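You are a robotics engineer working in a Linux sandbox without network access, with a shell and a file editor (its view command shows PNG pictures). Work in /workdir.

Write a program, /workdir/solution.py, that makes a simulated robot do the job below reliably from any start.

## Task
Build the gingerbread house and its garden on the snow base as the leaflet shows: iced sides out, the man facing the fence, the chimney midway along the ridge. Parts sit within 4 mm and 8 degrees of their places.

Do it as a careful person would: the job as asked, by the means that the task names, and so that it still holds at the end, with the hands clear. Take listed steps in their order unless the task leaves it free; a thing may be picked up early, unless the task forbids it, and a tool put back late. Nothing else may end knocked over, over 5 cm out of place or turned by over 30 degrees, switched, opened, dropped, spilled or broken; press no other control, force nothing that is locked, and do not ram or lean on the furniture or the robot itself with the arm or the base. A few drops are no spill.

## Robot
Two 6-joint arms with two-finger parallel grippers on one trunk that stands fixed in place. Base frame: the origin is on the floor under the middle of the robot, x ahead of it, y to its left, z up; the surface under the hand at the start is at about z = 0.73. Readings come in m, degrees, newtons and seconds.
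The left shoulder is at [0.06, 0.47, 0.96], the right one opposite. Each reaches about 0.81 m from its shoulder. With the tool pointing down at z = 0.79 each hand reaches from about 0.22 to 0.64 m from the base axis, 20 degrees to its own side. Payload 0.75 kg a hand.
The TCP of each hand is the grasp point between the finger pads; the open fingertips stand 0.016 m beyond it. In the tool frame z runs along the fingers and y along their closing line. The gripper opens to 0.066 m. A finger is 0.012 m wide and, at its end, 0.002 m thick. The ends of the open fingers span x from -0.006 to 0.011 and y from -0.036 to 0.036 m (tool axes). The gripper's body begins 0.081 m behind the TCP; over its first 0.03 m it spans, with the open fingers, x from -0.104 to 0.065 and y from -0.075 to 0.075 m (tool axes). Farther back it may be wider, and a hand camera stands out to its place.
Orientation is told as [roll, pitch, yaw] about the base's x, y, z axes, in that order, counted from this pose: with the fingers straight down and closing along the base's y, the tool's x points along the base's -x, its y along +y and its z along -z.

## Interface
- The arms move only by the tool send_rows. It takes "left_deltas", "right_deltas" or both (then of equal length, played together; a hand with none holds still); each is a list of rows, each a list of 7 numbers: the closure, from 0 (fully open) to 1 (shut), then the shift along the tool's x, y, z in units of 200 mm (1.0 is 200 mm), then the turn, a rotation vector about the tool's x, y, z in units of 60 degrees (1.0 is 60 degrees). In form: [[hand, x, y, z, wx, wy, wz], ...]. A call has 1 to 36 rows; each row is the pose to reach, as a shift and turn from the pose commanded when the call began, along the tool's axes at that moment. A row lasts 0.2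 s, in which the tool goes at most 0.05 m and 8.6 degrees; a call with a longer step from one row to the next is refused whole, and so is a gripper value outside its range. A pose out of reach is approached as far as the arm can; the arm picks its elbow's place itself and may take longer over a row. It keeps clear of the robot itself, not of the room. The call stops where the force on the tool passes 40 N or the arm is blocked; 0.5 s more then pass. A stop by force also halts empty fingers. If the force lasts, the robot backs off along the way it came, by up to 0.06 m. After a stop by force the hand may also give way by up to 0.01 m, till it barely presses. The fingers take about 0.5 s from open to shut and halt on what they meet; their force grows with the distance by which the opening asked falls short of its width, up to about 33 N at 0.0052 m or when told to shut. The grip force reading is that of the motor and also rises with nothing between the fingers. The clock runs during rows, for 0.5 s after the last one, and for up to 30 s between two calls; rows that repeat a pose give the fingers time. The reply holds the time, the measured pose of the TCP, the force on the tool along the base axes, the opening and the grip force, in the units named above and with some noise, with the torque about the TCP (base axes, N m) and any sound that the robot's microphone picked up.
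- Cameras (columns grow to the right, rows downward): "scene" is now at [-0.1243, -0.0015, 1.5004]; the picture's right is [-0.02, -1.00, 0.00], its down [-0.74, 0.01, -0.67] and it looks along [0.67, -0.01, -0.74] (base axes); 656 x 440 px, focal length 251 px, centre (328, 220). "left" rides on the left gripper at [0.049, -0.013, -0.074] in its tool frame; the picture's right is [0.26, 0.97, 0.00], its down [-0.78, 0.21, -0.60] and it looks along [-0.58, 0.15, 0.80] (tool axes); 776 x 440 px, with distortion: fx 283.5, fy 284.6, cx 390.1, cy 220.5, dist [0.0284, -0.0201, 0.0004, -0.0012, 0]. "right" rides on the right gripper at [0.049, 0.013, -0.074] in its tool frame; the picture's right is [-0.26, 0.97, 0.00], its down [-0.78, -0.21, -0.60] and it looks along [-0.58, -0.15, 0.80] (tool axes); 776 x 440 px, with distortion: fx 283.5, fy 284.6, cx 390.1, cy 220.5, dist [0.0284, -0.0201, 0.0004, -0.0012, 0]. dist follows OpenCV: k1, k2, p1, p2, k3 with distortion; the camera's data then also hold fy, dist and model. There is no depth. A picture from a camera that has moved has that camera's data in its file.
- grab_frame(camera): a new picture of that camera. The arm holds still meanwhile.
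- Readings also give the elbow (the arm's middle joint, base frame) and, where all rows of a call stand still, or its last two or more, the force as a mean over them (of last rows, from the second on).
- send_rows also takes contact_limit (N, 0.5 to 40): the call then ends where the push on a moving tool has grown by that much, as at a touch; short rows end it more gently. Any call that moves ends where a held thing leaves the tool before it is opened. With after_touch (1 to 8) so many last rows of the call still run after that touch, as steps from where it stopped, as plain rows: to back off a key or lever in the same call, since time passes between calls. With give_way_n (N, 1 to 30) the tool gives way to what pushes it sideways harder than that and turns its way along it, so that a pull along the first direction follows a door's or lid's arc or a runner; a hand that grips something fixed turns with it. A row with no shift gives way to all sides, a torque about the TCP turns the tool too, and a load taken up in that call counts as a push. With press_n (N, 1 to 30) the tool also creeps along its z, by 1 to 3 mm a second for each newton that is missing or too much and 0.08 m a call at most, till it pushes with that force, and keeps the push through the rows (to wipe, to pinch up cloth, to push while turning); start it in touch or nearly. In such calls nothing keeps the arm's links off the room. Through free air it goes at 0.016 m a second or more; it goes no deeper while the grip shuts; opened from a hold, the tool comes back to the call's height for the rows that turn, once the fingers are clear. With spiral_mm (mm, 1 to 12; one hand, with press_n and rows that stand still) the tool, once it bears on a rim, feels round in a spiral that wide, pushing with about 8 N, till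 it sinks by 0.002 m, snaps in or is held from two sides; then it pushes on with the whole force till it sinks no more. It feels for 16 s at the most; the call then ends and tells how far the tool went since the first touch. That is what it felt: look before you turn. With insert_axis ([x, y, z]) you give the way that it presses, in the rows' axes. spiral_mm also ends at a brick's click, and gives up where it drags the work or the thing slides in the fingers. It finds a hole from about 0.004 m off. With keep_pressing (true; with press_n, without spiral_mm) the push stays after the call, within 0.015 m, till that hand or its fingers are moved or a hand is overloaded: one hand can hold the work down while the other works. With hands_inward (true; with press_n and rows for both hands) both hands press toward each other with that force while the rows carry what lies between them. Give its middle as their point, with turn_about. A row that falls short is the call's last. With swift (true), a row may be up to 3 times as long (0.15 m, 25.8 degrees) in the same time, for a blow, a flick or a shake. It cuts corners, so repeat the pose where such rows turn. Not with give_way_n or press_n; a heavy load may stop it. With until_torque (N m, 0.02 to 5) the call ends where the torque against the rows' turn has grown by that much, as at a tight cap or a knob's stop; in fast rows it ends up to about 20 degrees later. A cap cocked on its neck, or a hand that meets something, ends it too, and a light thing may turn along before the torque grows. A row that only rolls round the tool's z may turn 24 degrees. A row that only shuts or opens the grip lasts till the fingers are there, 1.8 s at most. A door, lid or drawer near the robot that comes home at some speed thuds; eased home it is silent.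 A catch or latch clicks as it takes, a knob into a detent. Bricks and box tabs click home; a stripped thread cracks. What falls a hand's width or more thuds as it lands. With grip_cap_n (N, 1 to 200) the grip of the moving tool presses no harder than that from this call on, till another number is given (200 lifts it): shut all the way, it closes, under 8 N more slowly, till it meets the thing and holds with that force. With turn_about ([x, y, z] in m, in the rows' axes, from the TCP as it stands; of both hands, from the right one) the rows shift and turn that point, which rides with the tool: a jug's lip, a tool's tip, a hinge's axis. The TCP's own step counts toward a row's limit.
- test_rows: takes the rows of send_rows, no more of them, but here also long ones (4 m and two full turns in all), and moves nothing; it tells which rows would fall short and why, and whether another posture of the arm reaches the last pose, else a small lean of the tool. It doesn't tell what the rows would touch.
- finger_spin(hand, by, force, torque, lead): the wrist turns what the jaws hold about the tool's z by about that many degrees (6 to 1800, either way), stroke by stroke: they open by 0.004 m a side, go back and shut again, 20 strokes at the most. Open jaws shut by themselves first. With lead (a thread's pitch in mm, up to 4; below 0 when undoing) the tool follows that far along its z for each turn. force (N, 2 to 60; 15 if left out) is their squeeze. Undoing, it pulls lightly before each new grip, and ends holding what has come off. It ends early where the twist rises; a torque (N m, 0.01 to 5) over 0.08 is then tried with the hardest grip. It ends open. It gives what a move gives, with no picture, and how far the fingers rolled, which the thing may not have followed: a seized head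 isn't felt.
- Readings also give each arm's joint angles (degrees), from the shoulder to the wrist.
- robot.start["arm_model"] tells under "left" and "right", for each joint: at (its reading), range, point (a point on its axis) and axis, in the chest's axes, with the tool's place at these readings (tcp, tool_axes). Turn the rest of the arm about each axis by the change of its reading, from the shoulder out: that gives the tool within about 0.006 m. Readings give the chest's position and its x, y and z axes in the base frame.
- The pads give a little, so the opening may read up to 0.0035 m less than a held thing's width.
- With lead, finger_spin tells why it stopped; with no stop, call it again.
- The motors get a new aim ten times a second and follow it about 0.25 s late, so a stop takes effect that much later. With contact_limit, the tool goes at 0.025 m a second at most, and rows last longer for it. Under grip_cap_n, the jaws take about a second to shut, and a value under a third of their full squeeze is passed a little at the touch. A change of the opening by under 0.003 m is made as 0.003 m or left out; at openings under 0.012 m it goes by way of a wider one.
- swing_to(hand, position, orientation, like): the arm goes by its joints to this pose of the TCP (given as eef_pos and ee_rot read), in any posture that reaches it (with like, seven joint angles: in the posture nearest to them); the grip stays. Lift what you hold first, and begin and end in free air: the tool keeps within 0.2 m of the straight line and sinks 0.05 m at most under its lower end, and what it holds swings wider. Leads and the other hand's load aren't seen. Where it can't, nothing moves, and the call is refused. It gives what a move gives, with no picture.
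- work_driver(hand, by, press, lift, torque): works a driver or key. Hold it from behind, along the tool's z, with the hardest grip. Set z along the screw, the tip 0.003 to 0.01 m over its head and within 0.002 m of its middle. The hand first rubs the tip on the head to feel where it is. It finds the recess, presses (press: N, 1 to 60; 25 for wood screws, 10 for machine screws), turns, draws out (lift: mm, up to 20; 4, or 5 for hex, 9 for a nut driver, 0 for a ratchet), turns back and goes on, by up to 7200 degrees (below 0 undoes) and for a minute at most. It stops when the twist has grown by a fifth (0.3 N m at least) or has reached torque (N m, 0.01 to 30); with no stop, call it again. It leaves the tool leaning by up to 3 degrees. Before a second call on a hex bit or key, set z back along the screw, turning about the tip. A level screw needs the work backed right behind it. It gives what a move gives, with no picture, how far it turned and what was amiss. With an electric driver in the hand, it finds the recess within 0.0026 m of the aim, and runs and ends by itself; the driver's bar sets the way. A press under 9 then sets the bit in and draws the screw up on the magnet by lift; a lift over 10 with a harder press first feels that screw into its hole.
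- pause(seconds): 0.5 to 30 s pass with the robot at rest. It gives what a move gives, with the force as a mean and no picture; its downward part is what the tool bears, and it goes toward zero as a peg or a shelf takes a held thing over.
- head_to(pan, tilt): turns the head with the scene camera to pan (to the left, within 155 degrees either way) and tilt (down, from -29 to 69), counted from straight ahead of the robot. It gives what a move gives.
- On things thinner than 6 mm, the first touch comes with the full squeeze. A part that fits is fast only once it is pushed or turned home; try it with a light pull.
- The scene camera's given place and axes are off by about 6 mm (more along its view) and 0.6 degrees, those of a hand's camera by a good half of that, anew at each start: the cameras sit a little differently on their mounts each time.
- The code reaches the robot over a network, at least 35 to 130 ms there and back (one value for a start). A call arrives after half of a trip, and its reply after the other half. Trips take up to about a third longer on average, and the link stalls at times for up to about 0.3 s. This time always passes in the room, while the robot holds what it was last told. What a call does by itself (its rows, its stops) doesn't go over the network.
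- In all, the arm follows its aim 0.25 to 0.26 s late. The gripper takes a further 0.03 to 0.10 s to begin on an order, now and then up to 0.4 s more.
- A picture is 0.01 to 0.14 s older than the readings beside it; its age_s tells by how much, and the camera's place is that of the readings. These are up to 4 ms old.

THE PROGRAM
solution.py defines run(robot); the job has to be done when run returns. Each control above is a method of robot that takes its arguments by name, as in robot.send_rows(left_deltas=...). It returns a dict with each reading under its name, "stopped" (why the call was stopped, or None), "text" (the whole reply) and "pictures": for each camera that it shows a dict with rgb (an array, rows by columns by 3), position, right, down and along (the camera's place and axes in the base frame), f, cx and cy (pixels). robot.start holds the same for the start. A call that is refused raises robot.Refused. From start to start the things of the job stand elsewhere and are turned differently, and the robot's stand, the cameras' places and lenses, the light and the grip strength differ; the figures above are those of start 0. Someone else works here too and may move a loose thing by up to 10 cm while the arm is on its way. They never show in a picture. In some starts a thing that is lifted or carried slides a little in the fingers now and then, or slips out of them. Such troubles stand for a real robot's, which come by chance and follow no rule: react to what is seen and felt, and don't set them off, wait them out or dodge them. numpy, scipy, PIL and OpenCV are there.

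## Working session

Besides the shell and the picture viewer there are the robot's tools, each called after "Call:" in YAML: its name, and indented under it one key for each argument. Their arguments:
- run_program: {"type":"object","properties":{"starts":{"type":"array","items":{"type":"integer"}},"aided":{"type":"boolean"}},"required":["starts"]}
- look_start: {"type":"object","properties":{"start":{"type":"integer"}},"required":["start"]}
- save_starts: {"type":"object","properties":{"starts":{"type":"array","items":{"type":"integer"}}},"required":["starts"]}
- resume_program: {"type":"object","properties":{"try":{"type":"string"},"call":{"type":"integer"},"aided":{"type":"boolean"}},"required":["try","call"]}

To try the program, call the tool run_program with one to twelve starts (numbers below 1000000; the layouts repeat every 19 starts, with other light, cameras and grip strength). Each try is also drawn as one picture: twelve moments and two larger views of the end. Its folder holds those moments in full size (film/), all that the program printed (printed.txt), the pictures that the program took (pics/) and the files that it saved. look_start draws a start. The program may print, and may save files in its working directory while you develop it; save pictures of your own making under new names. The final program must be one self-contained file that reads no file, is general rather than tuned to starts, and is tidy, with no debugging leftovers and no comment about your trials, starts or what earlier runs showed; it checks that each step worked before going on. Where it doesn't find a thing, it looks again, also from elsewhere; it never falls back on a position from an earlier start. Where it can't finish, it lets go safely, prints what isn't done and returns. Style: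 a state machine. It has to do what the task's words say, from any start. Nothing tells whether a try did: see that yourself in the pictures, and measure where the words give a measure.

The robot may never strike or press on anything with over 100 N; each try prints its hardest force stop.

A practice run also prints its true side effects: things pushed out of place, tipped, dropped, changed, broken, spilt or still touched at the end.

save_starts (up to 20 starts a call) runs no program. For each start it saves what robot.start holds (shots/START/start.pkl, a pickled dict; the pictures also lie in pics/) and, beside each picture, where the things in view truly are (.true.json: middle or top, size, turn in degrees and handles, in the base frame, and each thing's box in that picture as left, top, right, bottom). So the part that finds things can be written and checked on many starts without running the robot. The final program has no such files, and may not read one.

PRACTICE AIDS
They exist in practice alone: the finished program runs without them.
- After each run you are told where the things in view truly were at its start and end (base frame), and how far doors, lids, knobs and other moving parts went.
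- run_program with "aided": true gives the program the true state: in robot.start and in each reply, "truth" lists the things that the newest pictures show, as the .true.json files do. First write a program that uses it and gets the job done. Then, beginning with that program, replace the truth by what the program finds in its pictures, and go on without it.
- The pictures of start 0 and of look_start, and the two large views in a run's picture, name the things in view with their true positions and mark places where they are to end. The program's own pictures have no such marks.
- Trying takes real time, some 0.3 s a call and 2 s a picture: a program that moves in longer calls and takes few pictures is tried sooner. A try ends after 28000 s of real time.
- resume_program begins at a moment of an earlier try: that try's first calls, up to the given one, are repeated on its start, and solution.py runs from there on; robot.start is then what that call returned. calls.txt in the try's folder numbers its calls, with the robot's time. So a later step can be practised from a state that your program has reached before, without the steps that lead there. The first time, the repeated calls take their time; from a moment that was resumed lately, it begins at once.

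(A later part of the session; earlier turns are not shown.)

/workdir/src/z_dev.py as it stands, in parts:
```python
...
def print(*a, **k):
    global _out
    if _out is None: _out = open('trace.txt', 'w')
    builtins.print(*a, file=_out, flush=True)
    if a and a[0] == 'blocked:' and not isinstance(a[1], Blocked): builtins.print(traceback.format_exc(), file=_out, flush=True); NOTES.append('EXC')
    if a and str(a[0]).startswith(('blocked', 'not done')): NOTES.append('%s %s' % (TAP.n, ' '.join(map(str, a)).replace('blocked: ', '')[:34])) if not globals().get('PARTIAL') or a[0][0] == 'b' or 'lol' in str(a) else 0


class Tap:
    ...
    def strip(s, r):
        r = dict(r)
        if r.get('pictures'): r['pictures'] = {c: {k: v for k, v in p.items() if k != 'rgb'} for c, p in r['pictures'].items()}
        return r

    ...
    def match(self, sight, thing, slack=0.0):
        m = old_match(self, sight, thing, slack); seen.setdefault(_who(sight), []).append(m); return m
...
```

```bash
cd /workdir && python3 show.py 063_start351 955,957,959,961,973,983 0.9 2 - && sed -n 1160,1290p runs/063_start351/trace.txt | grep -vE "rack|mat ok|block ok" | cut -c1-170
```

```text
EXAMINE [man] call 973 t=1499 real=2673 cpu=204
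      base ok | #976l e37 q0.82 s86 z0.5 d0.1/0.2
      base ok | #978r e44 q0.88 s91 z1.2 d0.9/0.3
    berths [-16, -38]
    identify man near [395.9 -34.5 759.6] e46 [393.5 -37.2 763.4] [6.1 7.8 1.3] 
CHOOSE [man] call 978 t=1514 real=2692 cpu=209
    grasp right [ 28.6  34.1 -12.7 -59.9 -17.3 164.5] 5.9  [393.5 -37.2 763.4]
APPROACH [man] call 978 t=1514 real=2693 cpu=210
      man ok | #981r e6 q0.62 s20 z1.3 d3.4/1.6
      mat NO | #983r e0 q0.00 s2 z0.0 d0.0/0.0
      man ok | #983r e13 q0.73 s20 z0.8 d0.4/0.2
GRIP [man] call 983 t=1530 real=2707 cpu=210
dropped: man
NOTE_DROP [man] call 989 t=1543 real=2741 cpu=210
CHOOSE [man] call 990 t=1545 real=2742 cpu=211
BEGIN_SEARCH [man] call 990 t=1545 real=2742 cpu=211
      base ok | #993s e15 q0.61 s42 z2.0 d1.4/0.2
SCAN [man] call 993 t=1554 real=2752 cpu=211
      base ok | #996r e53 q0.90 s104 z0.9 d1.6/0.3
EXAMINE [man] call 996 t=1563 real=2761 cpu=213
      base ok | #999l e36 q0.82 s84 z0.7 d0.9/0.2
      base ok | #1001r e48 q0.84 s190 z1.1 d0.7/0.4
    berths [-8, -33]
    identify man near [393.6 -35.9 762. ] e43 [393.7 -37.3 763.1] [-6.1 -7.9 -0.4] 
CHOOSE [man] call 1001 t=1580 real=2781 cpu=218
    grasp right [-28.6  34.1  12.7 158.4   6.1  57.7] 5.9  [393.7 -37.3 763.1]
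APPROACH [man] call 1001 t=1580 real=2782 cpu=218
      man ok | #1003r e24 q0.83 s41 z1.2 d1.9/4.0
      mat NO | #1005r e0 q0.00 s3 z0.0 d0.0/0.0
      man ok | #1005r e31 q0.83 s45 z0.9 d0.6/0.3
GRIP [man] call 1005 t=1591 real=2791 cpu=219
   STOP 1011 stopped in row 5 (right hand): the held thing left the tool; the commanded pose is now the measured one
dropped: man
NOTE_DROP [man] call 1011 t=1598 real=2801 cpu=219
CHOOSE [man] call 1012 t=1600 real=2803 cpu=219
BEGIN_SEARCH [man] call 1012 t=1600 real=2803 cpu=219
      base ok | #1015s e18 q0.63 s44 z1.3 d0.8/0.2
SCAN [man] call 1015 t=1610 real=2809 cpu=220
      base ok | #1018r e56 q0.91 s161 z0.8 d1.1/0.3
EXAMINE [man] call 1018 t=1618 real=2815 cpu=221
      base ok | #1021l e36 q0.82 s83 z1.0 d0.4/0.3
      base ok | #1023r e53 q0.87 s186 z0.9 d1.0/0.3
    berths [-8, -38]
    identify man near [393.7 -35.5 761.8] e37 [392.9 -35.7 762.1] [6.3 7.7 1.4] 
CHOOSE [man] call 1023 t=1635 real=2829 cpu=226
    grasp right [ 28.6  34.1 -12.7 -59.9 -17.3 164.5] 5.9  [392.9 -35.7 762.1]
APPROACH [man] call 1023 t=1635 real=2830 cpu=227
      man ok | #1025r e8 q0.66 s19 z1.2 d3.3/1.2
      mat NO | #1027r e0 q0.00 s2 z0.0 d0.0/0.0
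      man ok | #1027r e14 q0.75 s19 z0.4 d0.4/0.1
GRIP [man] call 1027 t=1646 real=2838 cpu=228
dropped: man
NOTE_DROP [man] call 1034 t=1656 real=2851 cpu=228
CHOOSE [man] call 1035 t=1658 real=2852 cpu=228
BEGIN_SEARCH [man] call 1035 t=1658 real=2852 cpu=228
      base ok | #1038s e17 q0.62 s44 z1.0 d0.8/0.2
SCAN [man] call 1038 t=1668 real=2858 cpu=228
      base ok | #1041r e43 q0.84 s103 z0.5 d0.3/0.2
EXAMINE [man] call 1041 t=1676 real=2864 cpu=230
      base ok | #1044l e39 q0.85 s83 z0.8 d0.6/0.2
      base ok | #1046r e48 q0.84 s189 z1.0 d0.8/0.4
    berths [-8, -34]
    identify man near [392.8 -35.3 761.9] e41 [393.5 -37.4 762.2] [-6.2 -7.9  0.1] 
CHOOSE [man] call 1046 t=1693 real=2879 cpu=235
    grasp right [ -28.6   29.9   12.7 -158.4    6.1  -57.7] 5.9  [393.5 -37.4 762.2]
APPROACH [man] call 1046 t=1693 real=2880 cpu=235
      man ok | #1048r e17 q0.71 s41 z0.9 d1.4/2.8
      mat NO | #1050r e0 q0.00 s4 z0.0 d0.0/0.0
      man ok | #1050r e32 q0.89 s38 z1.3 d1.5/1.0
GRIP [man] call 1050 t=1706 real=2888 cpu=236
blocked: the finger tips met something
BACK_OFF [man] call 1055 t=1710 real=2892 cpu=236
CHOOSE [man] call 1057 t=1715 real=2900 cpu=236
    grasp right [ -28.6   31.    11.8 -163.8    3.1  -59.6] 4.6  [393.7 -37.4 762.3]
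APPROACH [man] call 1057 t=1715 real=2901 cpu=237
      man ok | #1059r e30 q0.86 s36 z0.5 d0.4/0.1
      man ok | #1061r e29 q0.82 s43 z0.6 d0.2/0.3
GRIP [man] call 1061 t=1718 real=2904 cpu=237
      man ok | #1069r e4 q0.47 s59 z1.2 d1.5/3.1
    held [ 2.4  0.1  4.6  2.4 -0.4  2. ] 8.6
STEER [man] call 1069 t=1727 real=2920 cpu=237
HAND_OVER [man] call 1069 t=1727 real=2920 cpu=237
blocked: no clear way
BACK_OFF [man] call 1070 t=1732 real=2934 cpu=239
   STOP 1072 stopped in row 3 (right hand): the held thing left the tool; the commanded pose is now the measured one
dropped: man
NOTE_DROP [man] call 1072 t=1737 real=2946 cpu=239
CHOOSE [man] call 1073 t=1739 real=2948 cpu=239
REVIEW [None] call 1073 t=1739 real=2948 cpu=239
      base ok | #1075l e27 q0.75 s101 z1.5 d17.5/6.0
```

View /workdir/tmp/m.png

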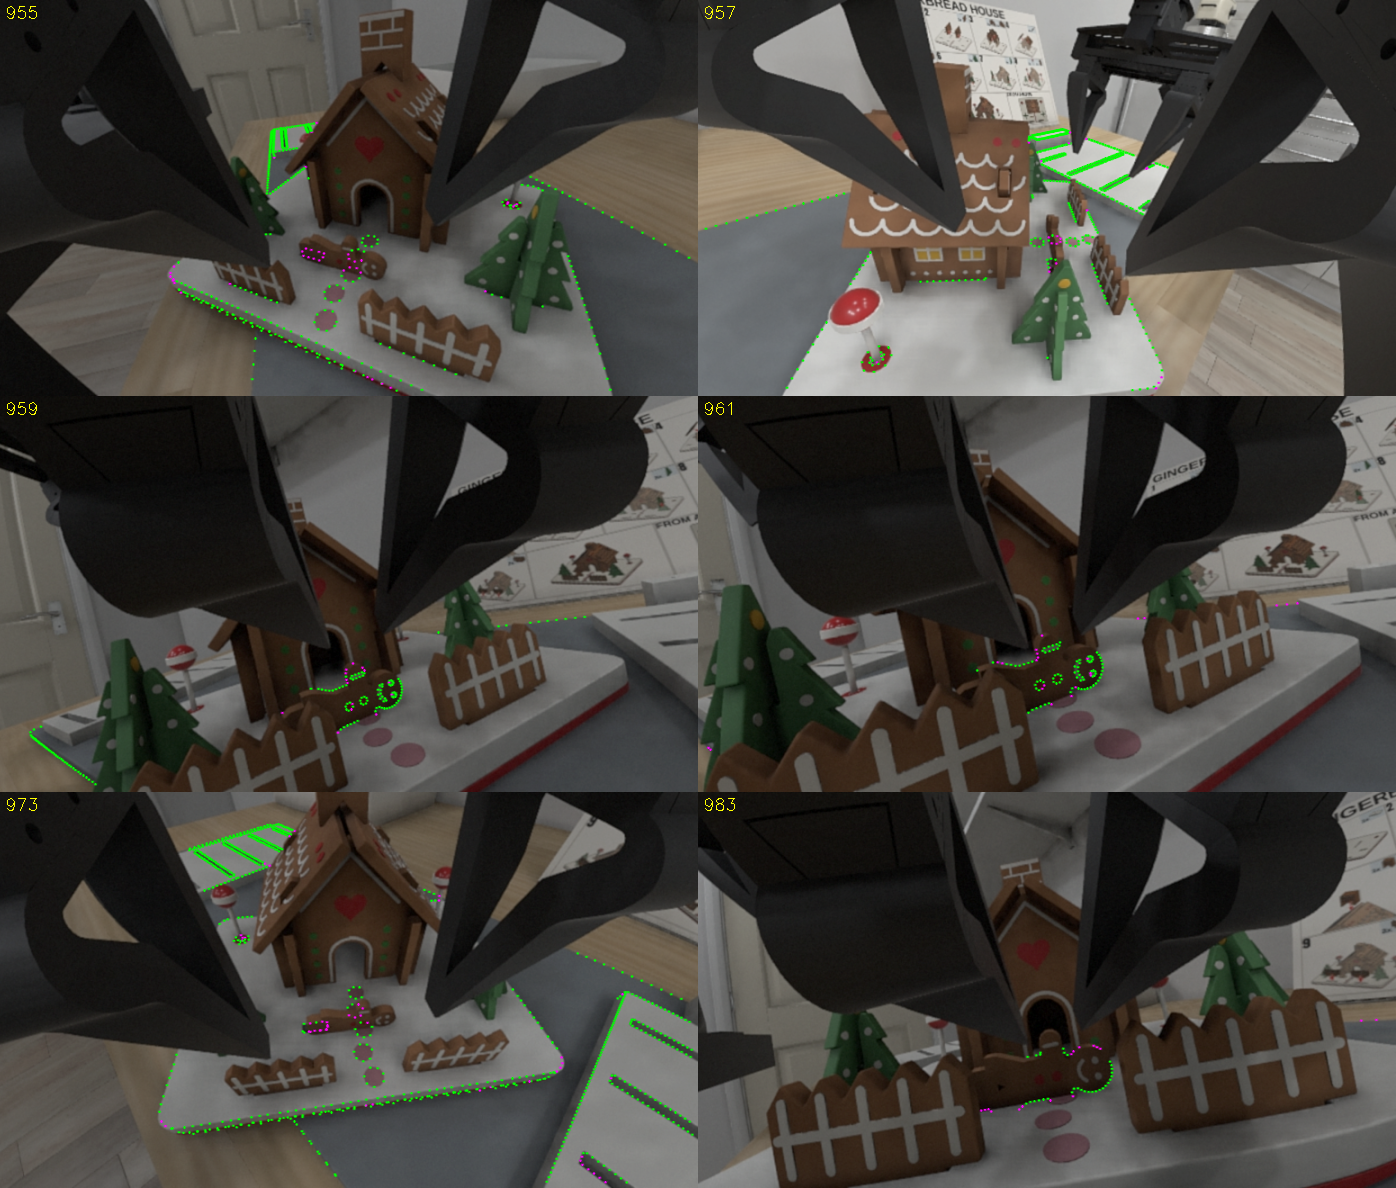

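```bash
cd /workdir && grep -n "def man_shape" -A16 src/b_shapes.py; sed -n 212,425p src/g_planning.py
```

```text
274:def man_shape():
275-    outline = mirrored(tab(9), [(14, 0), (14, 8), (9, 17), (9, 27)], arc(14.5, 32, 5, -90, 90, 5),
276-                       [(7, 37)], arc(0, 46.5, 9.5, -50, 90, 8))
277-    marks = [(WHITE, rectangle(x, 32, 2, 8)) for x in (-14, 14)]
278-    marks += [(RED, disc(0, y, 2.2, 8)) for y in (23.5, 32)]
279-    marks += [(WHITE, disc(x, 50, 1.5, 8)) for x in (-3.5, 3.5)]
280-    marks.append((WHITE, stroke(arc(0, 46.8, 5.2, 205, 335, 6), 1.7)))
281-    return plate(outline, marks=marks)
282-
283-
284-def fence_shape():
285-    outline = mirrored(tab(22), [(32.5, 0)], [(32.5 - 6.5 * k, (26, 33)[k % 2]) for k in range(6)])
286-    marks = [(WHITE, rectangle(x, 16.2, 3.3, 25.5)) for x in range(-26, 27, 13)]
287-    return plate(outline, marks=marks + [(WHITE, rectangle(0, 16, 61, 3.3))], both_faces=True)
288-
289-
290-def chimney_shape():

class Grasp:
    """The tool's pose in a part's frame, and the part's width between the fingers.

    The tool may lean by `give` degrees to reach the part, and `sink` so far beyond it as to feel
    the top that it lies on. Only a `final` grasp puts a part in its place.
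    """

    def __init__(self, tool, width, cost, play=16.0, give=0.0, sink=0.0, final=False):
        self.tool, self.width, self.cost, self.opening = tool, width, cost, width + play
        self.give, self.sink, self.final = give, sink, final

    def depth(self, part):
        """How far the fingers reach over the part."""
        points = carry(inverse(self.tool), part.hull.skin)
        return TIP[2] - points[np.abs(points[:, 0]) < 30, 2].min()

    def sweep(self):
        """The gripper on the part, and on its way to and from it."""
        return [solid for back, opening in ((0, self.width), (0, self.opening), (25, self.opening))
                for solid in gripper(self.tool @ shift(z=-back), opening)]


ON_BALL = shift(-TIP[0], 0, -10)


def pinch(tips, bearing, facing):
    """The tool with its tips at a point of a plate's faces; at a bearing of 0 it comes from the top."""
    return shift(*tips) @ turn(Z, bearing) @ turn(X, 90) @ turn(Z, facing) @ shift(*-TIP)


def grasps(spot):
    """The ways to hold a part so that it can be put in this place."""
    if spot.kind == "lollipop":
        return [Grasp(turn(Z, twirl) @ turn(X, 180) @ turn(Y, -tilt) @ ON_BALL, 22.0, (tilt / 35) ** 2, final=True)
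                for twirl in range(0, 360, 15) for tilt in range(0, 51, 10)]
    found, (play, give) = [], (30.0, 22.0) if "gable" in spot.kind else (16.0, 10.0)
    for facing in (0, 90, 180, 270) if spot.kind == "chimney" else (0, 180):
        width = (32.0 if facing % 180 else 24.0) if spot.kind == "chimney" else 6.0
        for tilt, higher in product(range(-40, 41, 5), (0, 5, 10) if spot.kind == "man" else (0,)):
            tool = pinch((0, spot.grip + higher), 0, facing) @ turn_about(TIP, Y, -tilt)
            cost = (tilt / (32 if tilt > 0 else 20)) ** 2 + (higher / 8) ** 2
            found.append(Grasp(tool, width, cost, play, give, final=True))
    return found


# Where a part that lies flat can be pinched by its edges: middle, closing direction, width, play.
EDGES = {"wall": [((s * 50.1, 48), 0, 11.8, 5.5) for s in (-1, 1)],
         "back gable": [((s * 54.6, 17), 0, 10.8, 5.5) for s in (-1, 1)],
         "roof": [((s * 51.1, 45), 0, 13.8, 5.5) for s in (-1, 1)],
         "forked tree": [((0, 22), 0, 43, 14), ((0, -7), 0, 28, 14)],
         "pointed tree": [((0, 22), 0, 43, 14), ((0, 41), 0, 30, 14)],
         "man": [((0, 32), 0, 39, 14), ((0, 47), 0, 19, 12), ((0, 4), 0, 28, 14),
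                 *(((s * 15.5, 32), 90, 10, 11) for s in (-1, 1)), *(((s * 15, 18.5), 90, 37, 12) for s in (-1, 1))],
         "fence": [((x, 11), 90, 44, 14) for x in (-13, 0, 13)]}
EDGES["front gable"] = EDGES["back gable"] + [((s * 37, 18), 0, 46, 12) for s in (-1, 1)]


def edge_grasps(part):
    found, angles = [], list(product(range(-40, 41, 10), range(-18, 19, 6), (0, 180), (0, 180)))
    for (middle, closing, width, play), (tilt, sway, side, flip) in product(EDGES.get(part.name, ()), angles):
        rise = np.sin(np.radians(np.abs([tilt, sway])))
        depth = 2.5 - 5.2 * rise[0] - (width + play) / 2 * rise[1]
        if (width + play / 2) * rise[1] < 3.5:
            tool = (shift(*middle) @ turn(Z, closing - 90 + flip) @ turn(Y, side) @ shift(z=depth)
                    @ turn(X, sway) @ turn(Y, tilt) @ shift(*-TIP))
            cost = 1 + (tilt / 25) ** 2 + (sway / 9) ** 2 + np.linalg.norm(middle - part.middle[:2]) / 30
            found.append(Grasp(tool, width, cost, play, sink=2.0))
    return found


def face_grasps(part):
    """Grasps of a part's faces, or of a lollipop's band from the side of its stick."""
    if part.name == "lollipop":
        return [Grasp(turn(Z, twirl) @ turn(X, 180) @ turn(Y, tilt) @ shift(z=4) @ shift(*-TIP), 22.0, 0.5, play=12.0)
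                for twirl, tilt in product(range(0, 360, 15), range(120, 241, 15))]
    found, slab, steps = [], part.pieces[0], np.arange(-90.0, 90)
    for bearing, aside in product(range(0, 360, 30), range(-36, 37, 12)):
        across, back = turn(Z, bearing)[:2, :2].T
        line = part.middle[:2] + aside * across - np.outer(steps, back)
        solid = np.all([slab.colour_at(slab.lower, line + side * across) >= 0 for side in (-3, 3)], axis=0)
        first, depth = solid.argmax(), 16 if part.radius < 50 else 22
        if solid[first:first + depth].all():
            cost = np.linalg.norm(line[first + depth] - part.middle[:2]) / 25
            found += [Grasp(pinch(line[first + depth], bearing, facing), slab.high - slab.low, cost, play=18.0)
                      for facing in (0, 180)]
    if part.name == "chimney":
        found += [Grasp(shift(y=26) @ turn(X, bearing) @ pinch((0, -3), 0, facing), 32.0, 0.5)
                  for bearing, facing in product(range(0, 360, 15), (90, 270))]
    return found


def ball_grasps(part):
    """Grasps of a lollipop's ball from above, however it lies. Its stick would break in a grip."""
    into, found = pose(part.world()[:3, :3].T), []
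    for yaw, tilt, sway, depth in product(range(0, 360, 10), range(-50, 51, 10), range(-30, 31, 10), (4.5, 2.5)):
        tool = into @ turn(Z, yaw) @ turn(X, 180 + sway) @ turn(Y, tilt) @ shift(z=depth) @ shift(*-TIP)
        if abs(tool[2, 1]) < 0.72 and tool[2, 2] < 0.75:
            cost = 4 * tool[2, 1] ** 2 + (tilt / 45) ** 2 + (sway / 15) ** 2 + 4.5 - depth
            found.append(Grasp(tool, 22.0, cost, play=2.5 * depth + 2))
    return found


def crowding(room):
    return np.inf if room < -1 else (max(0, 9 - room) / 4) ** 2 + 4 * max(0, 1.5 - room)


def cheapest(options, more):
    """The option with the least sum of its first entry and a further cost, which is dear to reckon."""
    best = (np.inf, None)
    for option in sorted(options, key=lambda option: option[0]):
        if option[0] >= best[0]:
            break
        best = min(best, (option[0] + more(*option[1:]), option[1:]), key=lambda entry: entry[0])
    return best


def taking(hand, part, grasp):
    """The tool's pose for taking a part, and its lean: a plate in a slot follows a little of that."""
    tool = part.world() @ grasp.tool
    return leaned(hand, tool, carry(tool, TIP), grasp.give, 38.0, part.world()[:3, 0]) if grasp.give else (tool, 0.0)


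def reaching(hand, part, grasp):
    tool, lean = taking(hand, part, grasp)
    return grasp.cost + strain(hand.solve(tool)) + strain(hand.solve(shift(z=22) @ tool)) / 2 + (lean / 3) ** 2


def squeezing_in(hand, part, grasp, obstacles):
    """The cost of the room round a grasp; fingers that go down to a top need more of it at their sides."""
    tool, spare = taking(hand, part, grasp)[0], {0: 0.0, 6: 1.5 * grasp.sink, 20: 0.0}
    return crowding(min(obstacles.clearance(hand.body(tool @ shift(z=-back), grasp.opening), 9 + more) - more
                        for back, more in spare.items()))


def lifting(world, hand):
    """The way up for a part that lay flat: straight, or slanting away from what stands close to it."""
    part, obstacles = hand.held, Obstacles(scenery(world, [hand.held]))

    def room(way):
        tools = [shift(*way * min(height, 32) + Z * max(height - 32, 0)) @ hand.tool.world()
                 for height in range(16, 120, 16)]
        return min(obstacles.clearance(hand.body(tool) + [(tool @ part.local, [part.hull])], 10) for tool in tools)

    return max([Z] + [Z + 0.7 * turn(Z, yaw)[:3, 0] for yaw in range(0, 360, 45)], key=room)


def placing(world, hand, spot, grasp, obstacles):
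    """The cost of putting a part in its place by a grasp, and the best of the place's variants."""
    options = []
    for local in spot.variants():
        tools = [world.base.world() @ spot.short(local, back) @ grasp.tool for back in (2, spot.depth + 18)]
        options.append((sum(strain(hand.solve(tool)) for tool in tools) * 0.75, local, tools[0]))
    cost, best = cheapest(options, lambda _, tool: crowding(obstacles.clearance(hand.body(tool, grasp.width + 8), 9)))
    return cost, best and best[0]


def final_grasps(world, hand, spot, obstacles):
    """The costs of and the grasps by which a hand can put a part in its place."""
    rated = [(grasp.cost + placing(world, hand, spot, grasp, obstacles)[0], grasp) for grasp in grasps(spot)]
    return sorted((entry for entry in rated if entry[0] < np.inf), key=lambda entry: entry[0])


def plan_pick(world, part, spot, obstacles):
    """The cheapest way to take a part, as its cost and (hand, grasp); a final grasp if one will do."""
    def direct(hand, grasp):
        cost = squeezing_in(hand, part, grasp, obstacles)
        return cost + placing(world, hand, spot, grasp, obstacles)[0] if cost < np.inf else cost

    def rated(some):
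        return [(reaching(hand, part, grasp) + world.rng.random() * spot.tries, hand, grasp)
                for hand, grasp in product(world.hands.values(), some)]

    best = cheapest(rated(grasps(spot)), direct)
    if best[0] < 25 or not any(final_grasps(world, hand, spot, obstacles) for hand in world.hands.values()):
        return best
    some = ball_grasps(part) if part.name == "lollipop" else edge_grasps(part) + face_grasps(part)
    cost, found = cheapest(rated(some), lambda hand, grasp: squeezing_in(hand, part, grasp, obstacles))
    return min(best, (cost + 25, found), key=lambda entry: entry[0])


def plan_handover(world, giver, spot, obstacles):
    """The other hand's grasp of the held part, and the pose in which the part is held out to it."""
    part, taker = giver.held, world.other(giver)
    hold = Grasp(inverse(part.local), giver.grasp.width, 0.0, giver.grasp.opening - giver.grasp.width)

    def clash(holding, grasp):
        return crowding(holding.clearance(grasp.sweep(), 15) / 1.5 - 2)

    def taking_back(grasp):
        following = Obstacles(grasp.sweep())
        cost = cheapest(givers[:24], lambda final: clash(following, final))[0]
        return cost if part.name == "lollipop" else min(25, cost)

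    takers, givers = (final_grasps(world, hand, spot, obstacles) for hand in (taker, giver))
    holding = Obstacles(hold.sweep())
    options = [(cost + clash(holding, grasp), grasp) for cost, grasp in takers]
    for grasp in face_grasps(part) if takers or givers else ():
        cost = grasp.cost + clash(holding, grasp) + 8
        if cost < np.inf:
            options.append((cost + taking_back(grasp), grasp))

    def meeting(grasp, place):
        arms = giver.body(place @ hold.tool), taker.body(place @ grasp.tool @ shift(z=-20))
        rooms = [Obstacles(arms[k]).clearance(arms[1 - k][-1:], 45) for k in (0, 1)]
        return crowding(min(*rooms, obstacles.clearance(arms[0] + arms[1], 45)) / 3 - 6)

    def effort(hand, tool, *backs):
        return sum(strain(hand.solve(tool @ shift(z=-back))) for back in backs)

    corner = np.array([max(290, world.mat_edge - 35), -130, 890])
    places = [pose(rotation, world.rng.uniform(corner, corner + (110, 260, 140))) @ shift(*-part.middle)
              for rotation in Rotation.random(1200, random_state=world.rng).as_matrix()]
    places = [(effort(giver, place @ hold.tool, 0) + (place[2, 3] - 890) / 70, place) for place in places]
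```

```bash
cd /workdir && python3 - <<'E'
import glob,re
for f in sorted(glob.glob('runs/0*/trace.txt')):
    L=open(f).read().split('\n'); g=None
    for k,l in enumerate(L):
        if l.startswith('    grasp '): g=l
        if l.startswith('GRIP [man]') and g and 'final' not in g:
            nxt=[x for x in L[k+1:k+7] if re.match(r'\s+held|dropped|blocked|[A-Z_]+ \[',x)][:1]
            print(f[5:18],g.strip()[:75],'->',nxt[0].strip()[:70] if nxt else None)
E
python3 tmp/track.py 063_start351 735 790 man; cat tmp/track.py | head -30
```

```text
013_start13/t grasp [-3.7 49.  -0.  90.   0.   0. ] 0.0 -> held [ 0.  -0.   0.3  0.   0.7 -0.2] 6.3
013_start4/tr grasp [   7.7   52.5   -0.   -15.7 -119.3  119.3] 1.0 -> held [-0.4  0.2  2.1 -0.6  0.6  0.1] 6.3
013_start8/tr grasp [-6.4 53.1 -0.  89.8  7.9  7.9] 0.6 -> held [ 0.7 -0.2  2.2  0.7  0.5 -0.3] 6.1
044_start10/t grasp right [-28.6  33.   11.8 163.8   3.1  59.6] 4.6  [389.  -30.  768.8] -> CHOOSE [man] call 692 t=1162 real=1984 cpu=158
044_start10/t grasp right [  17.5   28.6   17.4 -165.6   -3.1   29.2] 4.0  [401.4 -15.4 7 -> held [ 0.6  0.3  2.3 -1.6 -0.8  2.4] 8.6
047_start101/ grasp right [  -0.    -3.5   15.5 -104.1  104.1   37.9] 4.2  [ 615.4 -211.2 -> NOTE_DROP [man] call 610 t=1019 real=1646 cpu=162
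047_start101/ grasp right [   1.5   39.5   17.  -103.9  107.9   44.1] 4.8  [ 613.9 -198.5 -> held [-0.5  0.   2.8 -0.8  0.1 -0.7] 18.2
047_start101/ grasp right [-14.6  32.   14.8   0.  170.    0. ] 1.8  [ 481.3 -351.2  754. -> held [ 0.5 -0.   1.8  3.7  0.3  2.1] 8.3
047_start101/ grasp left [  1.4 -11.3  -0.  -87.8 -23.5  23.5] 0.7  [339.7  23.  930.8] -> held [ 0.   0.1  0.8 -1.  -2.2 -1.4] 6.1
047_start114/ grasp right [   1.7   45.    17.1 -117.6  119.8   27.2] 2.9  [ 587.8 -181.2 -> CHOOSE [man] call 552 t=1026 real=1498 cpu=163
047_start114/ grasp right [  -0.    30.    15.6 -116.4  116.4   20.5] 2.0  [ 586.  -182.1 -> held [-0.8  0.1  1.5  0.7  0.8  0.1] 37.4
052_start211/ grasp right [  20.3   30.4   16.8 -168.3   -2.4   45.1] 3.5  [412.9 -28.8 7 -> held [ 1.2  0.1  2.6 -0.6 -1.3  1.2] 8.0
052_start211/ grasp right [  -1.4   55.9   14.6  117.6 -119.8   27.2] 2.9  [368.5 -52.  7 -> CHOOSE [man] call 777 t=1266 real=2083 cpu=181
052_start211/ grasp right [   1.6   53.4   15.1  119.8 -118.7    4.2] 2.4  [367.2 -50.6 7 -> CHOOSE [man] call 786 t=1278 real=2102 cpu=182
052_start211/ grasp right [-13.5  33.7  16.6 171.4  -1.6 -30.2] 2.7  [368.5 -45.6 761.1] -> CHOOSE [man] call 799 t=1296 real=2132 cpu=185
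053_start228/ grasp right [ 17.5  33.7  16.6 171.4  -1.6 -30.2] 2.7  [372.9  -0.8 780. ] -> held [ 2.  -0.2  4.2 -7.3  0.1 -2.9] 8.3
053_start233/ grasp right [ 14.6  33.7 -15.8   6.  -10.   -0.5] 2.2  [344.5 -31.8 759.8] -> held [ 0.1  0.   0.9 -1.7 -1.   0.5] 8.5
053_start237/ grasp right [  -1.6   42.2   17.3 -109.7  106.7   23.3] 3.7  [ 615.8 -205.  -> held [0.7 0.2 4.5 2.  1.7 1.5] 18.6
053_start237/ grasp left [ 12.3   5.8  -0.   52.4 -90.7 -90.7] 0.5  [346.4 126.6 915.9] -> held [ 1.7  0.1  1.3 -1.3  0.2  0.6] 6.5
053_start240/ grasp right [ -1.7  46.1 -16.3  12.5  -3.1  89.1] 2.4  [346.5 -42.1 757.3] -> held [ 1.8 -0.2  3.5 -1.3  3.  -2.2] 18.2
053_start240/ grasp left [  14.7    4.4   -0.    29.6 -110.4 -110.4] 0.3  [291.5  54.6 90 -> held [-0.3 -0.3  2.2 -0.4  0.6 -0.6] 6.4
053_start242/ grasp right [ -1.7  46.1  16.3 119.8 118.7  -4.2] 2.4  [ 520.  -153.5  754. -> NOTE_DROP [man] call 638 t=1092 real=1865 cpu=184
053_start242/ grasp right [  1.7  46.1  16.3 124.1 125.2 -17.4] 2.4  [ 540.8 -164.9  758. -> held [ 0.3 -0.2  9.3 -0.3  2.2 -2. ] 18.5
053_start242/ grasp left [-12.3   5.8  -0.  -80.9  46.7 -46.7] 0.5  [356.3  89.6 902.4] -> held [-0.5  0.  -1.4 -0.4 -1.1 -1.6] 6.7
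063_start351/ grasp right [ -28.6   29.9   12.7 -158.4    6.1  -57.7] 5.9  [387.2 -35.4 7 -> dropped: man
063_start351/ grasp right [ 28.6  34.1 -12.7 -59.9 -17.3 164.5] 5.9  [393.5 -37.2 763.4] -> dropped: man
063_start351/ grasp right [-28.6  34.1  12.7 158.4   6.1  57.7] 5.9  [393.7 -37.3 763.1] -> dropped: man
063_start351/ grasp right [ 28.6  34.1 -12.7 -59.9 -17.3 164.5] 5.9  [392.9 -35.7 762.1] -> dropped: man
063_start351/ grasp right [ -28.6   29.9   12.7 -158.4    6.1  -57.7] 5.9  [393.5 -37.4 7 -> blocked: the finger tips met something
063_start351/ grasp right [ -28.6   31.    11.8 -163.8    3.1  -59.6] 4.6  [393.7 -37.4 7 -> held [ 2.4  0.1  4.6  2.4 -0.4  2. ] 8.6
12
import sys; sys.path.insert(0,'/workdir')
from dev import *
R=Run(sys.argv[1]); a,b=int(sys.argv[2]),int(sys.argv[3]); name=sys.argv[4]; step=int(sys.argv[5]) if len(sys.argv)>5 else 1
B=R.builder(a); spot=[s for s in B.spots if s.name==name][0]
P=carry(spot.local,(0,25,0)) if spot.kind!='lollipop' else spot.local[:3,3]-20*Z
ims=[]
seen={}
for o in R.obs:
    if o['name']=='base' and a<=o['n']<=b and o['ok']: seen[o['n']]=o['place']
for n,place in list(seen.items())[::step]:
    v=R.view(n); pc=carry(place,P[None]); 
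    if pc[0,2]<30: continue
    px=v.pixels(pc)[0]
    if not (10<px[0]<v.rgb.shape[1]-10 and 10<px[1]<430): continue
    r=int(283*55/np.linalg.norm(pc))
    im=cv2.getRectSubPix(np.ascontiguousarray(v.rgb.astype(np.uint8)),(2*r,2*r),tuple(float(x) for x in px)); im=cv2.resize(im,(170,170),interpolation=cv2.INTER_CUBIC)
    cv2.putText(im,'%d%s'%(n,R.camera(n)[0]),(3,16),0,0.55,(0,0,255),2); ims.append(im)
print(len(ims)); save('m.png',tile(ims[:66],11))
```

View /workdir/tmp/m.png

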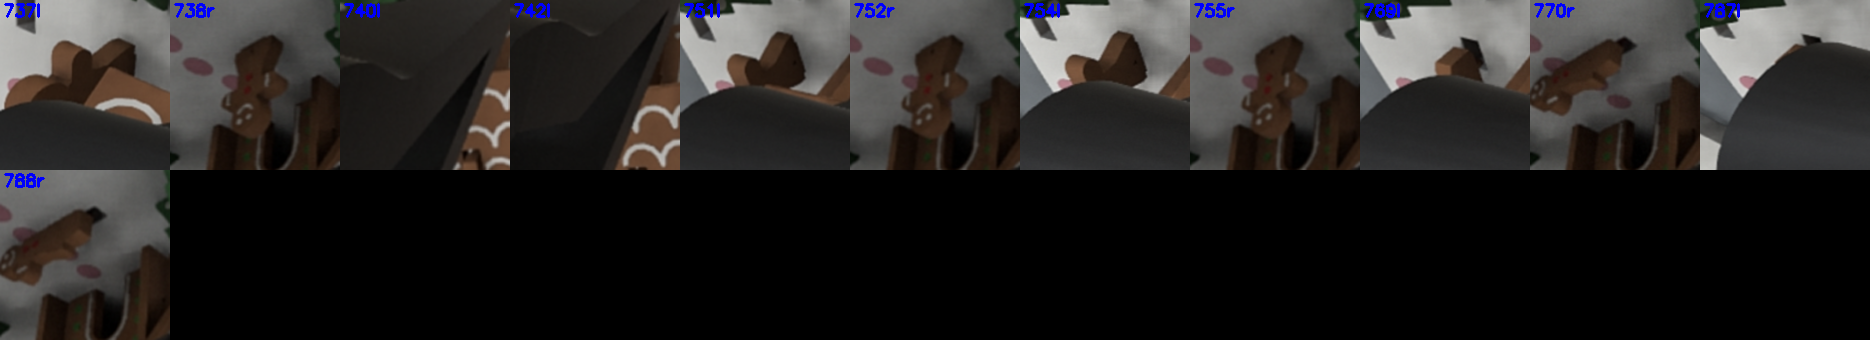

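```bash
cd /workdir && sed -n 298,348p src/h_builder.py; grep -n "def plan_slide" -B42 -A48 src/g_planning.py; sed -n 1290,1330p runs/063_start351/trace.txt | grep -vE "rack|mat ok|block ok" | cut -c1-200; grep -E "^(CHOOSE|SLIDE|blocked|dropped|not done|REVIEW|FINISH)|RESULT|errors" runs/063_start351/trace.txt | tail -60 | cut -c1-150
```

```text
        goal = path[-1]
        for _ in range(2):
            seen = self.drag(pins, path) and self.study([pin.hand for pin in pins], world.base)[0] > 0
            if not seen or not differ(world.base.world(), goal, 8, 3):
                break
            onward = goal @ inverse(world.base.world()) @ path[-1]
            path = [blend(path[-1], onward, share) for share in (0.3, 0.6, 0.9)]
        self.pull_pins(pins)
        evidence, = self.study([pin.hand for pin in pins], world.base)
        self.park(*world.hands.values())
        return self.survey if evidence <= 0 or self.has_moved(world.mat) else self.choose

    # ---- states: finding a part

    def begin_search(self):
        """Takes hints from the head's picture of where a missing part may be."""
        world, part = self.world, self.part
        cameras = self.search.cameras if part.searches else []
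        part.searches += 1
        self.park(*world.hands.values())
        head = self.rig.look_around()
        for thing in (world.mat, world.base):
            world.observe([head], thing)
        self.search = Search(world, part, self.spots, world.clues(head), cameras)
        return self.scan

    def scan(self):
        """Looks over the likeliest part of the table for a patch of the missing part's colour."""
        search = self.search
        if len(search.cameras) >= 5 * self.part.searches:
            return self.choose
        hand = self.peer(search.points, search.weights, search.cameras)
        return self.examine if search.take_in(self.world.clues(hand)) else self.scan

    def examine(self):
        """Looks at a patch from two more sides, and works out how the part lies there."""
        world, part, spot = self.world, self.part, self.spot
        clues, near = [self.search.clues], self.search.patches[-1]
        points = near + lifted(disc(0, 0, part.radius * 0.4, 8), 4)
        for _ in range(2):
            clues.append(world.clues(self.peer(points, np.ones(len(points)), [clue.camera for clue in clues])))
        part.located = world.identify(part, clues, near, self.search.berths) > 15
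        if not part.located:
            return self.scan
        if max(spot.error(part, world.base)) > 12:
            return self.choose
        part.settle(world.base, inverse(world.base.world()) @ part.world(), spread(2, 3), shift(*part.middle))
        spot.part = part
        return self.inspect

    # ---- states: taking a part
603-        self.name, self.seat, self.level = (hand.name, *self.point), self.point[2], self.point[2]
604-        self.cost = (tilt / 25) ** 2 + (sway / 10) ** 2
605-        self.local = slot @ turn(X, sway) @ turn(Y, tilt) @ turn(Z, flip) @ pose(FINGERS_DOWN) @ shift(*-TIP)
606-
607-    def tool(self, base):
608-        return leaned(self.hand, base @ self.local, carry(base, self.point), 40.0, 42.0)[0]
609-
610-    def height(self, base):
611-        """How far the finger tips are over the base's top."""
612-        return carry(inverse(base.world()) @ self.hand.tool.world(), TIP)[2]
613-
614-    def engaged(self, base):
615-        return self.height(base) <= 1
616-
617-    def follow(self, base, path):
618-        """Joint poses that take the base along a path; pushing outward digs the tips in, so they then aim higher."""
619-        tip = carry(base.world(), self.point)
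620-        outward = (carry(path[-1], self.point) - tip) @ unit((tip - SHOULDER[self.hand.name]) * (1, 1, 0))
621-        lift = self.level - self.point[2] + np.clip(outward / 5, -1.5, 2.5)
622-        return [self.hand.solve(shift(z=lift) @ self.tool(place)) for place in path]
623-
624-    def bear_lightly(self, base):
625-        """Aims lower where the tips ride up, and higher where they bear so hard that the mat might come along."""
626-        rise = max(self.height(base) - self.seat - 1, 0)
627-        self.level += np.clip((self.hand.push[2] - 3) / 4 - rise / 2, -1.5, 2)
628-
629-    def rate(self, path, built):
630-        """Adds the cost of following the base, on which the built parts stand."""
631-        self.tools = [self.tool(base) for base in path]
632-        joints = [self.hand.solve(tool) for tool in self.tools]
633-        self.cost += max(strain(q) for q in joints)
634-        if self.cost < np.inf:
635-            in_base = [inverse(base) @ tool for base, tool in zip(path, self.tools)]
636-            leans = np.array([tool[:3, 2] @ self.slot[:3, :2] for tool in in_base])
637-            self.cost += ((leans / (0.5, 0.25)) ** 2).sum(1).max()
638-            self.cost += np.inf if abs(leans[0, 1]) > 0.3 or np.abs(np.diff(joints, axis=0)).max() > 2 else 0
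639-        if self.cost < np.inf:
640-            self.cost += crowding(min(built.clearance(gripper(tool, 0.0), 14) for tool in in_base) - 5)
641-            self.cost += crowding(min(TRUNK.clearance(gripper(tool, 0.0)) for tool in self.tools) - 8)
642-        return self
643-
644-
645:def plan_slide(world, goal, spots, misses):
646-    """A path of the base toward a goal, as far as two pins can take it, and those pins; it shuns any that missed."""
647-    start, options = world.base.world(), []
648-    placed = [(spot.part.local, [spot.part.hull]) for spot in spots if spot.done]
649-    built = Obstacles(placed + [(shift(z=-100), [world.base.hull])])
650-    free = [slot for slot in SLOTS if built.clearance([(slot, FINGERS[1][:1])]) > 0]
651-    wanted = wrap(heading(goal) - heading(start))
652-
653-    def best_pins(hand, slot, path):
654-        stances = product((0, 180), range(-30, 31, 15), (0, 12))
655-        pins = [Pin(hand, slot, *stance).rate(path, built) for stance in stances]
656-        return sorted((pin for pin in pins if pin.cost < np.inf), key=lambda pin: pin.cost)[:8]
657-
658-    def crowded(_, pins):
659-        (a, b), cost = pins, 0
660-        entering = [(a.tools[0], shift(z=height) @ b.tools[0], 23) for height in (16, 45)]
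661-        for one, two, berth in (*entering, *zip(a.tools, b.tools, [16] * len(a.tools))):
662-            if cost < np.inf:
663-                room = Obstacles(a.hand.body(one, 0.0)).clearance(b.hand.body(two, 0.0), 50)
664-                cost = max(cost, crowding((room - berth) / 2.5))
665-        return cost
666-
667-    for share in (1, 0.75, 0.5, 0.33, 0.2, -0.4):
668-        if abs(wanted * share) > 115 or share < 0 and abs(wanted) < 130:
669-            continue
670-        path = slide_path(world, start, goal, wanted * share)
671-        few = [path[k] for k in np.linspace(0, len(path) - 1, 4).astype(int)]
672-        left, right = ([pin for slot in free for pin in best_pins(hand, slot, few)] for hand in world.hands.values())
673-        for a, b in product(left, right):
674-            span = np.linalg.norm(a.point - b.point)
675-            if span > 100 and (carry(start, a.point) - carry(start, b.point))[1] > -60:
676-                crosswise = abs(a.slot[:, 0] @ b.slot[:, 1])  # tips in such slots tend to ride out in a long turn
677-                cost = a.cost + b.cost + 12 * (1 - share) + 300 / span + crosswise * (6 + (wanted * share / 18) ** 2)
678-                options.append((cost + 8 * (misses[a.name] + misses[b.name]), path, (a, b)))
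679-    found = cheapest(options, crowded)[1]
680-    if found is None:
681-        raise NoWay("the base is out of reach")
682-    return found
683-
684-
      wall ok | #1075l e3 q0.67 s4 z0.6 d0.4/0.2
      wall ok | #1075l e4 q0.88 s3 z0.8 d0.4/0.2
      back gable ok | #1075l e2 q0.54 s9 z2.1 d0.8/0.4
      roof ok | #1075l e33 q0.74 s94 z1.8 d0.6/0.4
      roof ok | #1075l e19 q0.76 s32 z1.6 d0.8/0.4
      chimney ok | #1075l e27 q0.92 s32 z2.7 d1.3/0.7
      forked tree ok | #1075l e9 q0.92 s7 z0.6 d0.1/0.3
      forked tree ok | #1075l e5 q0.68 s7 z0.5 d0.1/0.2
      pointed tree ok | #1075l e7 q0.90 s5 z0.2 d0.1/0.1
      pointed tree ok | #1075l e7 q0.65 s12 z1.1 d0.5/0.3
      lollipop ok | #1075l e5 q0.98 s5 z1.9 d5.8/1.2
      lollipop ok | #1075l e8 q0.84 s12 z2.4 d2.1/8.6
      fence ok | #1075l e30 q0.95 s26 z0.6 d0.1/0.3
      fence ok | #1075l e7 q0.75 s7 z0.6 d0.2/0.1
      base ok | #1079r e52 q0.91 s95 z1.0 d1.2/0.3
      wall ok | #1079r e4 q0.94 s3 z0.5 d0.2/0.2
      wall ok | #1079r e3 q0.65 s5 z0.6 d0.2/0.2
      back gable ok | #1079r e3 q0.92 s2 z0.5 d0.3/0.1
      front gable ok | #1079r e36 q0.88 s54 z1.2 d0.6/0.2
      roof ok | #1079r e1 q0.42 s10 z0.5 d0.1/0.1
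      roof ok | #1079r e23 q0.70 s53 z1.3 d0.3/0.4
      chimney ok | #1079r e35 q0.98 s36 z1.8 d0.7/0.2
      forked tree ok | #1079r e8 q0.82 s6 z0.6 d0.2/0.2
      forked tree ok | #1079r e9 q0.93 s7 z1.1 d0.4/0.1
      pointed tree ok | #1079r e6 q0.96 s6 z0.9 d2.8/1.9
      pointed tree ok | #1079r e1 q0.51 s2 z0.5 d0.2/0.1
      lollipop ok | #1079r e10 q0.83 s11 z1.2 d1.6/2.0
      lollipop ok | #1079r e12 q0.81 s14 z0.9 d2.4/1.1
      fence ok | #1079r e30 q0.89 s34 z0.9 d0.3/0.2
      fence ok | #1079r e34 q0.93 s35 z0.6 d0.2/0.2
      base ok | #1081l e51 q0.98 s68 z1.7 d1.1/0.4
      wall ok | #1081l e2 q0.56 s5 z0.4 d0.3/0.2
      wall ok | #1081l e4 q0.88 s3 z0.5 d0.3/0.2
CHOOSE [man] call 1023 t=1635 real=2829 cpu=226
dropped: man
CHOOSE [man] call 1035 t=1658 real=2852 cpu=228
CHOOSE [man] call 1046 t=1693 real=2879 cpu=235
blocked: the finger tips met something
CHOOSE [man] call 1057 t=1715 real=2900 cpu=236
blocked: no clear way
dropped: man
CHOOSE [man] call 1073 t=1739 real=2948 cpu=239
REVIEW [None] call 1073 t=1739 real=2948 cpu=239
    errors [('left wall', 0.6, 0.6), ('right wal', 0.6, 0.6), ('back gabl', 0.9, 0.3), ('front gab', 0.3, 0.6), ('left roof', 2.4, 0.6), ('right roo',
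CHOOSE [None] call 1081 t=1761 real=2969 cpu=246
    RESULT right lollipop False jams 0 [4.6 8.1] [ 2.5 -3.8  0.7] true None
CHOOSE [right lollipop] call 1149 t=1834 real=3093 cpu=251
    RESULT right lollipop False jams 0 [3.9 7.1] [-3.8  0.2  0.6] true None
CHOOSE [right lollipop] call 1199 t=1881 real=3175 cpu=255
    RESULT right lollipop False jams 0 [4.  7.2] [-3.2  2.3  0.8] true None
CHOOSE [right lollipop] call 1251 t=1935 real=3267 cpu=259
    RESULT right lollipop False jams 0 [3.2 6. ] [-3.1 -0.4  0.9] true None
CHOOSE [right lollipop] call 1314 t=1996 real=3426 cpu=263
    RESULT right lollipop False jams 0 [ 5.2 10. ] [ 3.2 -4.   0.4] true None
CHOOSE [right lollipop] call 1474 t=2165 real=3913 cpu=275
    RESULT right lollipop False jams 0 [3.5 6.9] [-3.3 -0.8  0.5] true None
CHOOSE [right lollipop] call 1527 t=2219 real=4059 cpu=279
    RESULT right lollipop False jams 0 [3.8 6.5] [0.9 3.6 0.6] true None
CHOOSE [right lollipop] call 1568 t=2260 real=4148 cpu=284
    RESULT right lollipop False jams 0 [3.2 6.5] [-3.1 -0.4  0.5] true None
CHOOSE [right lollipop] call 1628 t=2317 real=4313 cpu=288
    RESULT right lollipop True jams 0 [0.8 1. ] [0.4 0.2 0.7] true None
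CHOOSE [right lollipop] call 1667 t=2359 real=4391 cpu=293
CHOOSE [left lollipop] call 1669 t=2368 real=4399 cpu=294
CHOOSE [left lollipop] call 1679 t=2393 real=4430 cpu=302
SLIDE_BASE [left lollipop] call 1679 t=2393 real=4430 cpu=302
blocked: the base is out of reach
CHOOSE [left lollipop] call 1681 t=2402 real=4436 cpu=302
SLIDE_BASE [left lollipop] call 1681 t=2402 real=4436 cpu=302
blocked: the base is out of reach
CHOOSE [left lollipop] call 1683 t=2407 real=4439 cpu=302
SLIDE_BASE [left lollipop] call 1683 t=2407 real=4439 cpu=302
blocked: the base is out of reach
CHOOSE [left lollipop] call 1685 t=2411 real=4443 cpu=302
SLIDE_BASE [left lollipop] call 1685 t=2411 real=4443 cpu=302
blocked: the base is out of reach
CHOOSE [left lollipop] call 1687 t=2416 real=4446 cpu=302
SLIDE_BASE [left lollipop] call 1687 t=2416 real=4446 cpu=302
blocked: the base is out of reach
CHOOSE [left lollipop] call 1689 t=2420 real=4449 cpu=302
SLIDE_BASE [left lollipop] call 1689 t=2420 real=4449 cpu=302
blocked: the base is out of reach
CHOOSE [left lollipop] call 1691 t=2424 real=4452 cpu=302
SLIDE_BASE [left lollipop] call 1691 t=2424 real=4452 cpu=302
blocked: the base is out of reach
CHOOSE [left lollipop] call 1693 t=2427 real=4454 cpu=302
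SLIDE_BASE [left lollipop] call 1693 t=2427 real=4454 cpu=302
blocked: the base is out of reach
CHOOSE [left lollipop] call 1695 t=2430 real=4456 cpu=302
    RESULT left lollipop True jams 0 [0.8 0.8] [0.7 0.  0.3] true None
CHOOSE [left lollipop] call 1744 t=2502 real=4567 cpu=313
FINISH [None] call 1744 t=2502 real=4567 cpu=313
not done: man
```

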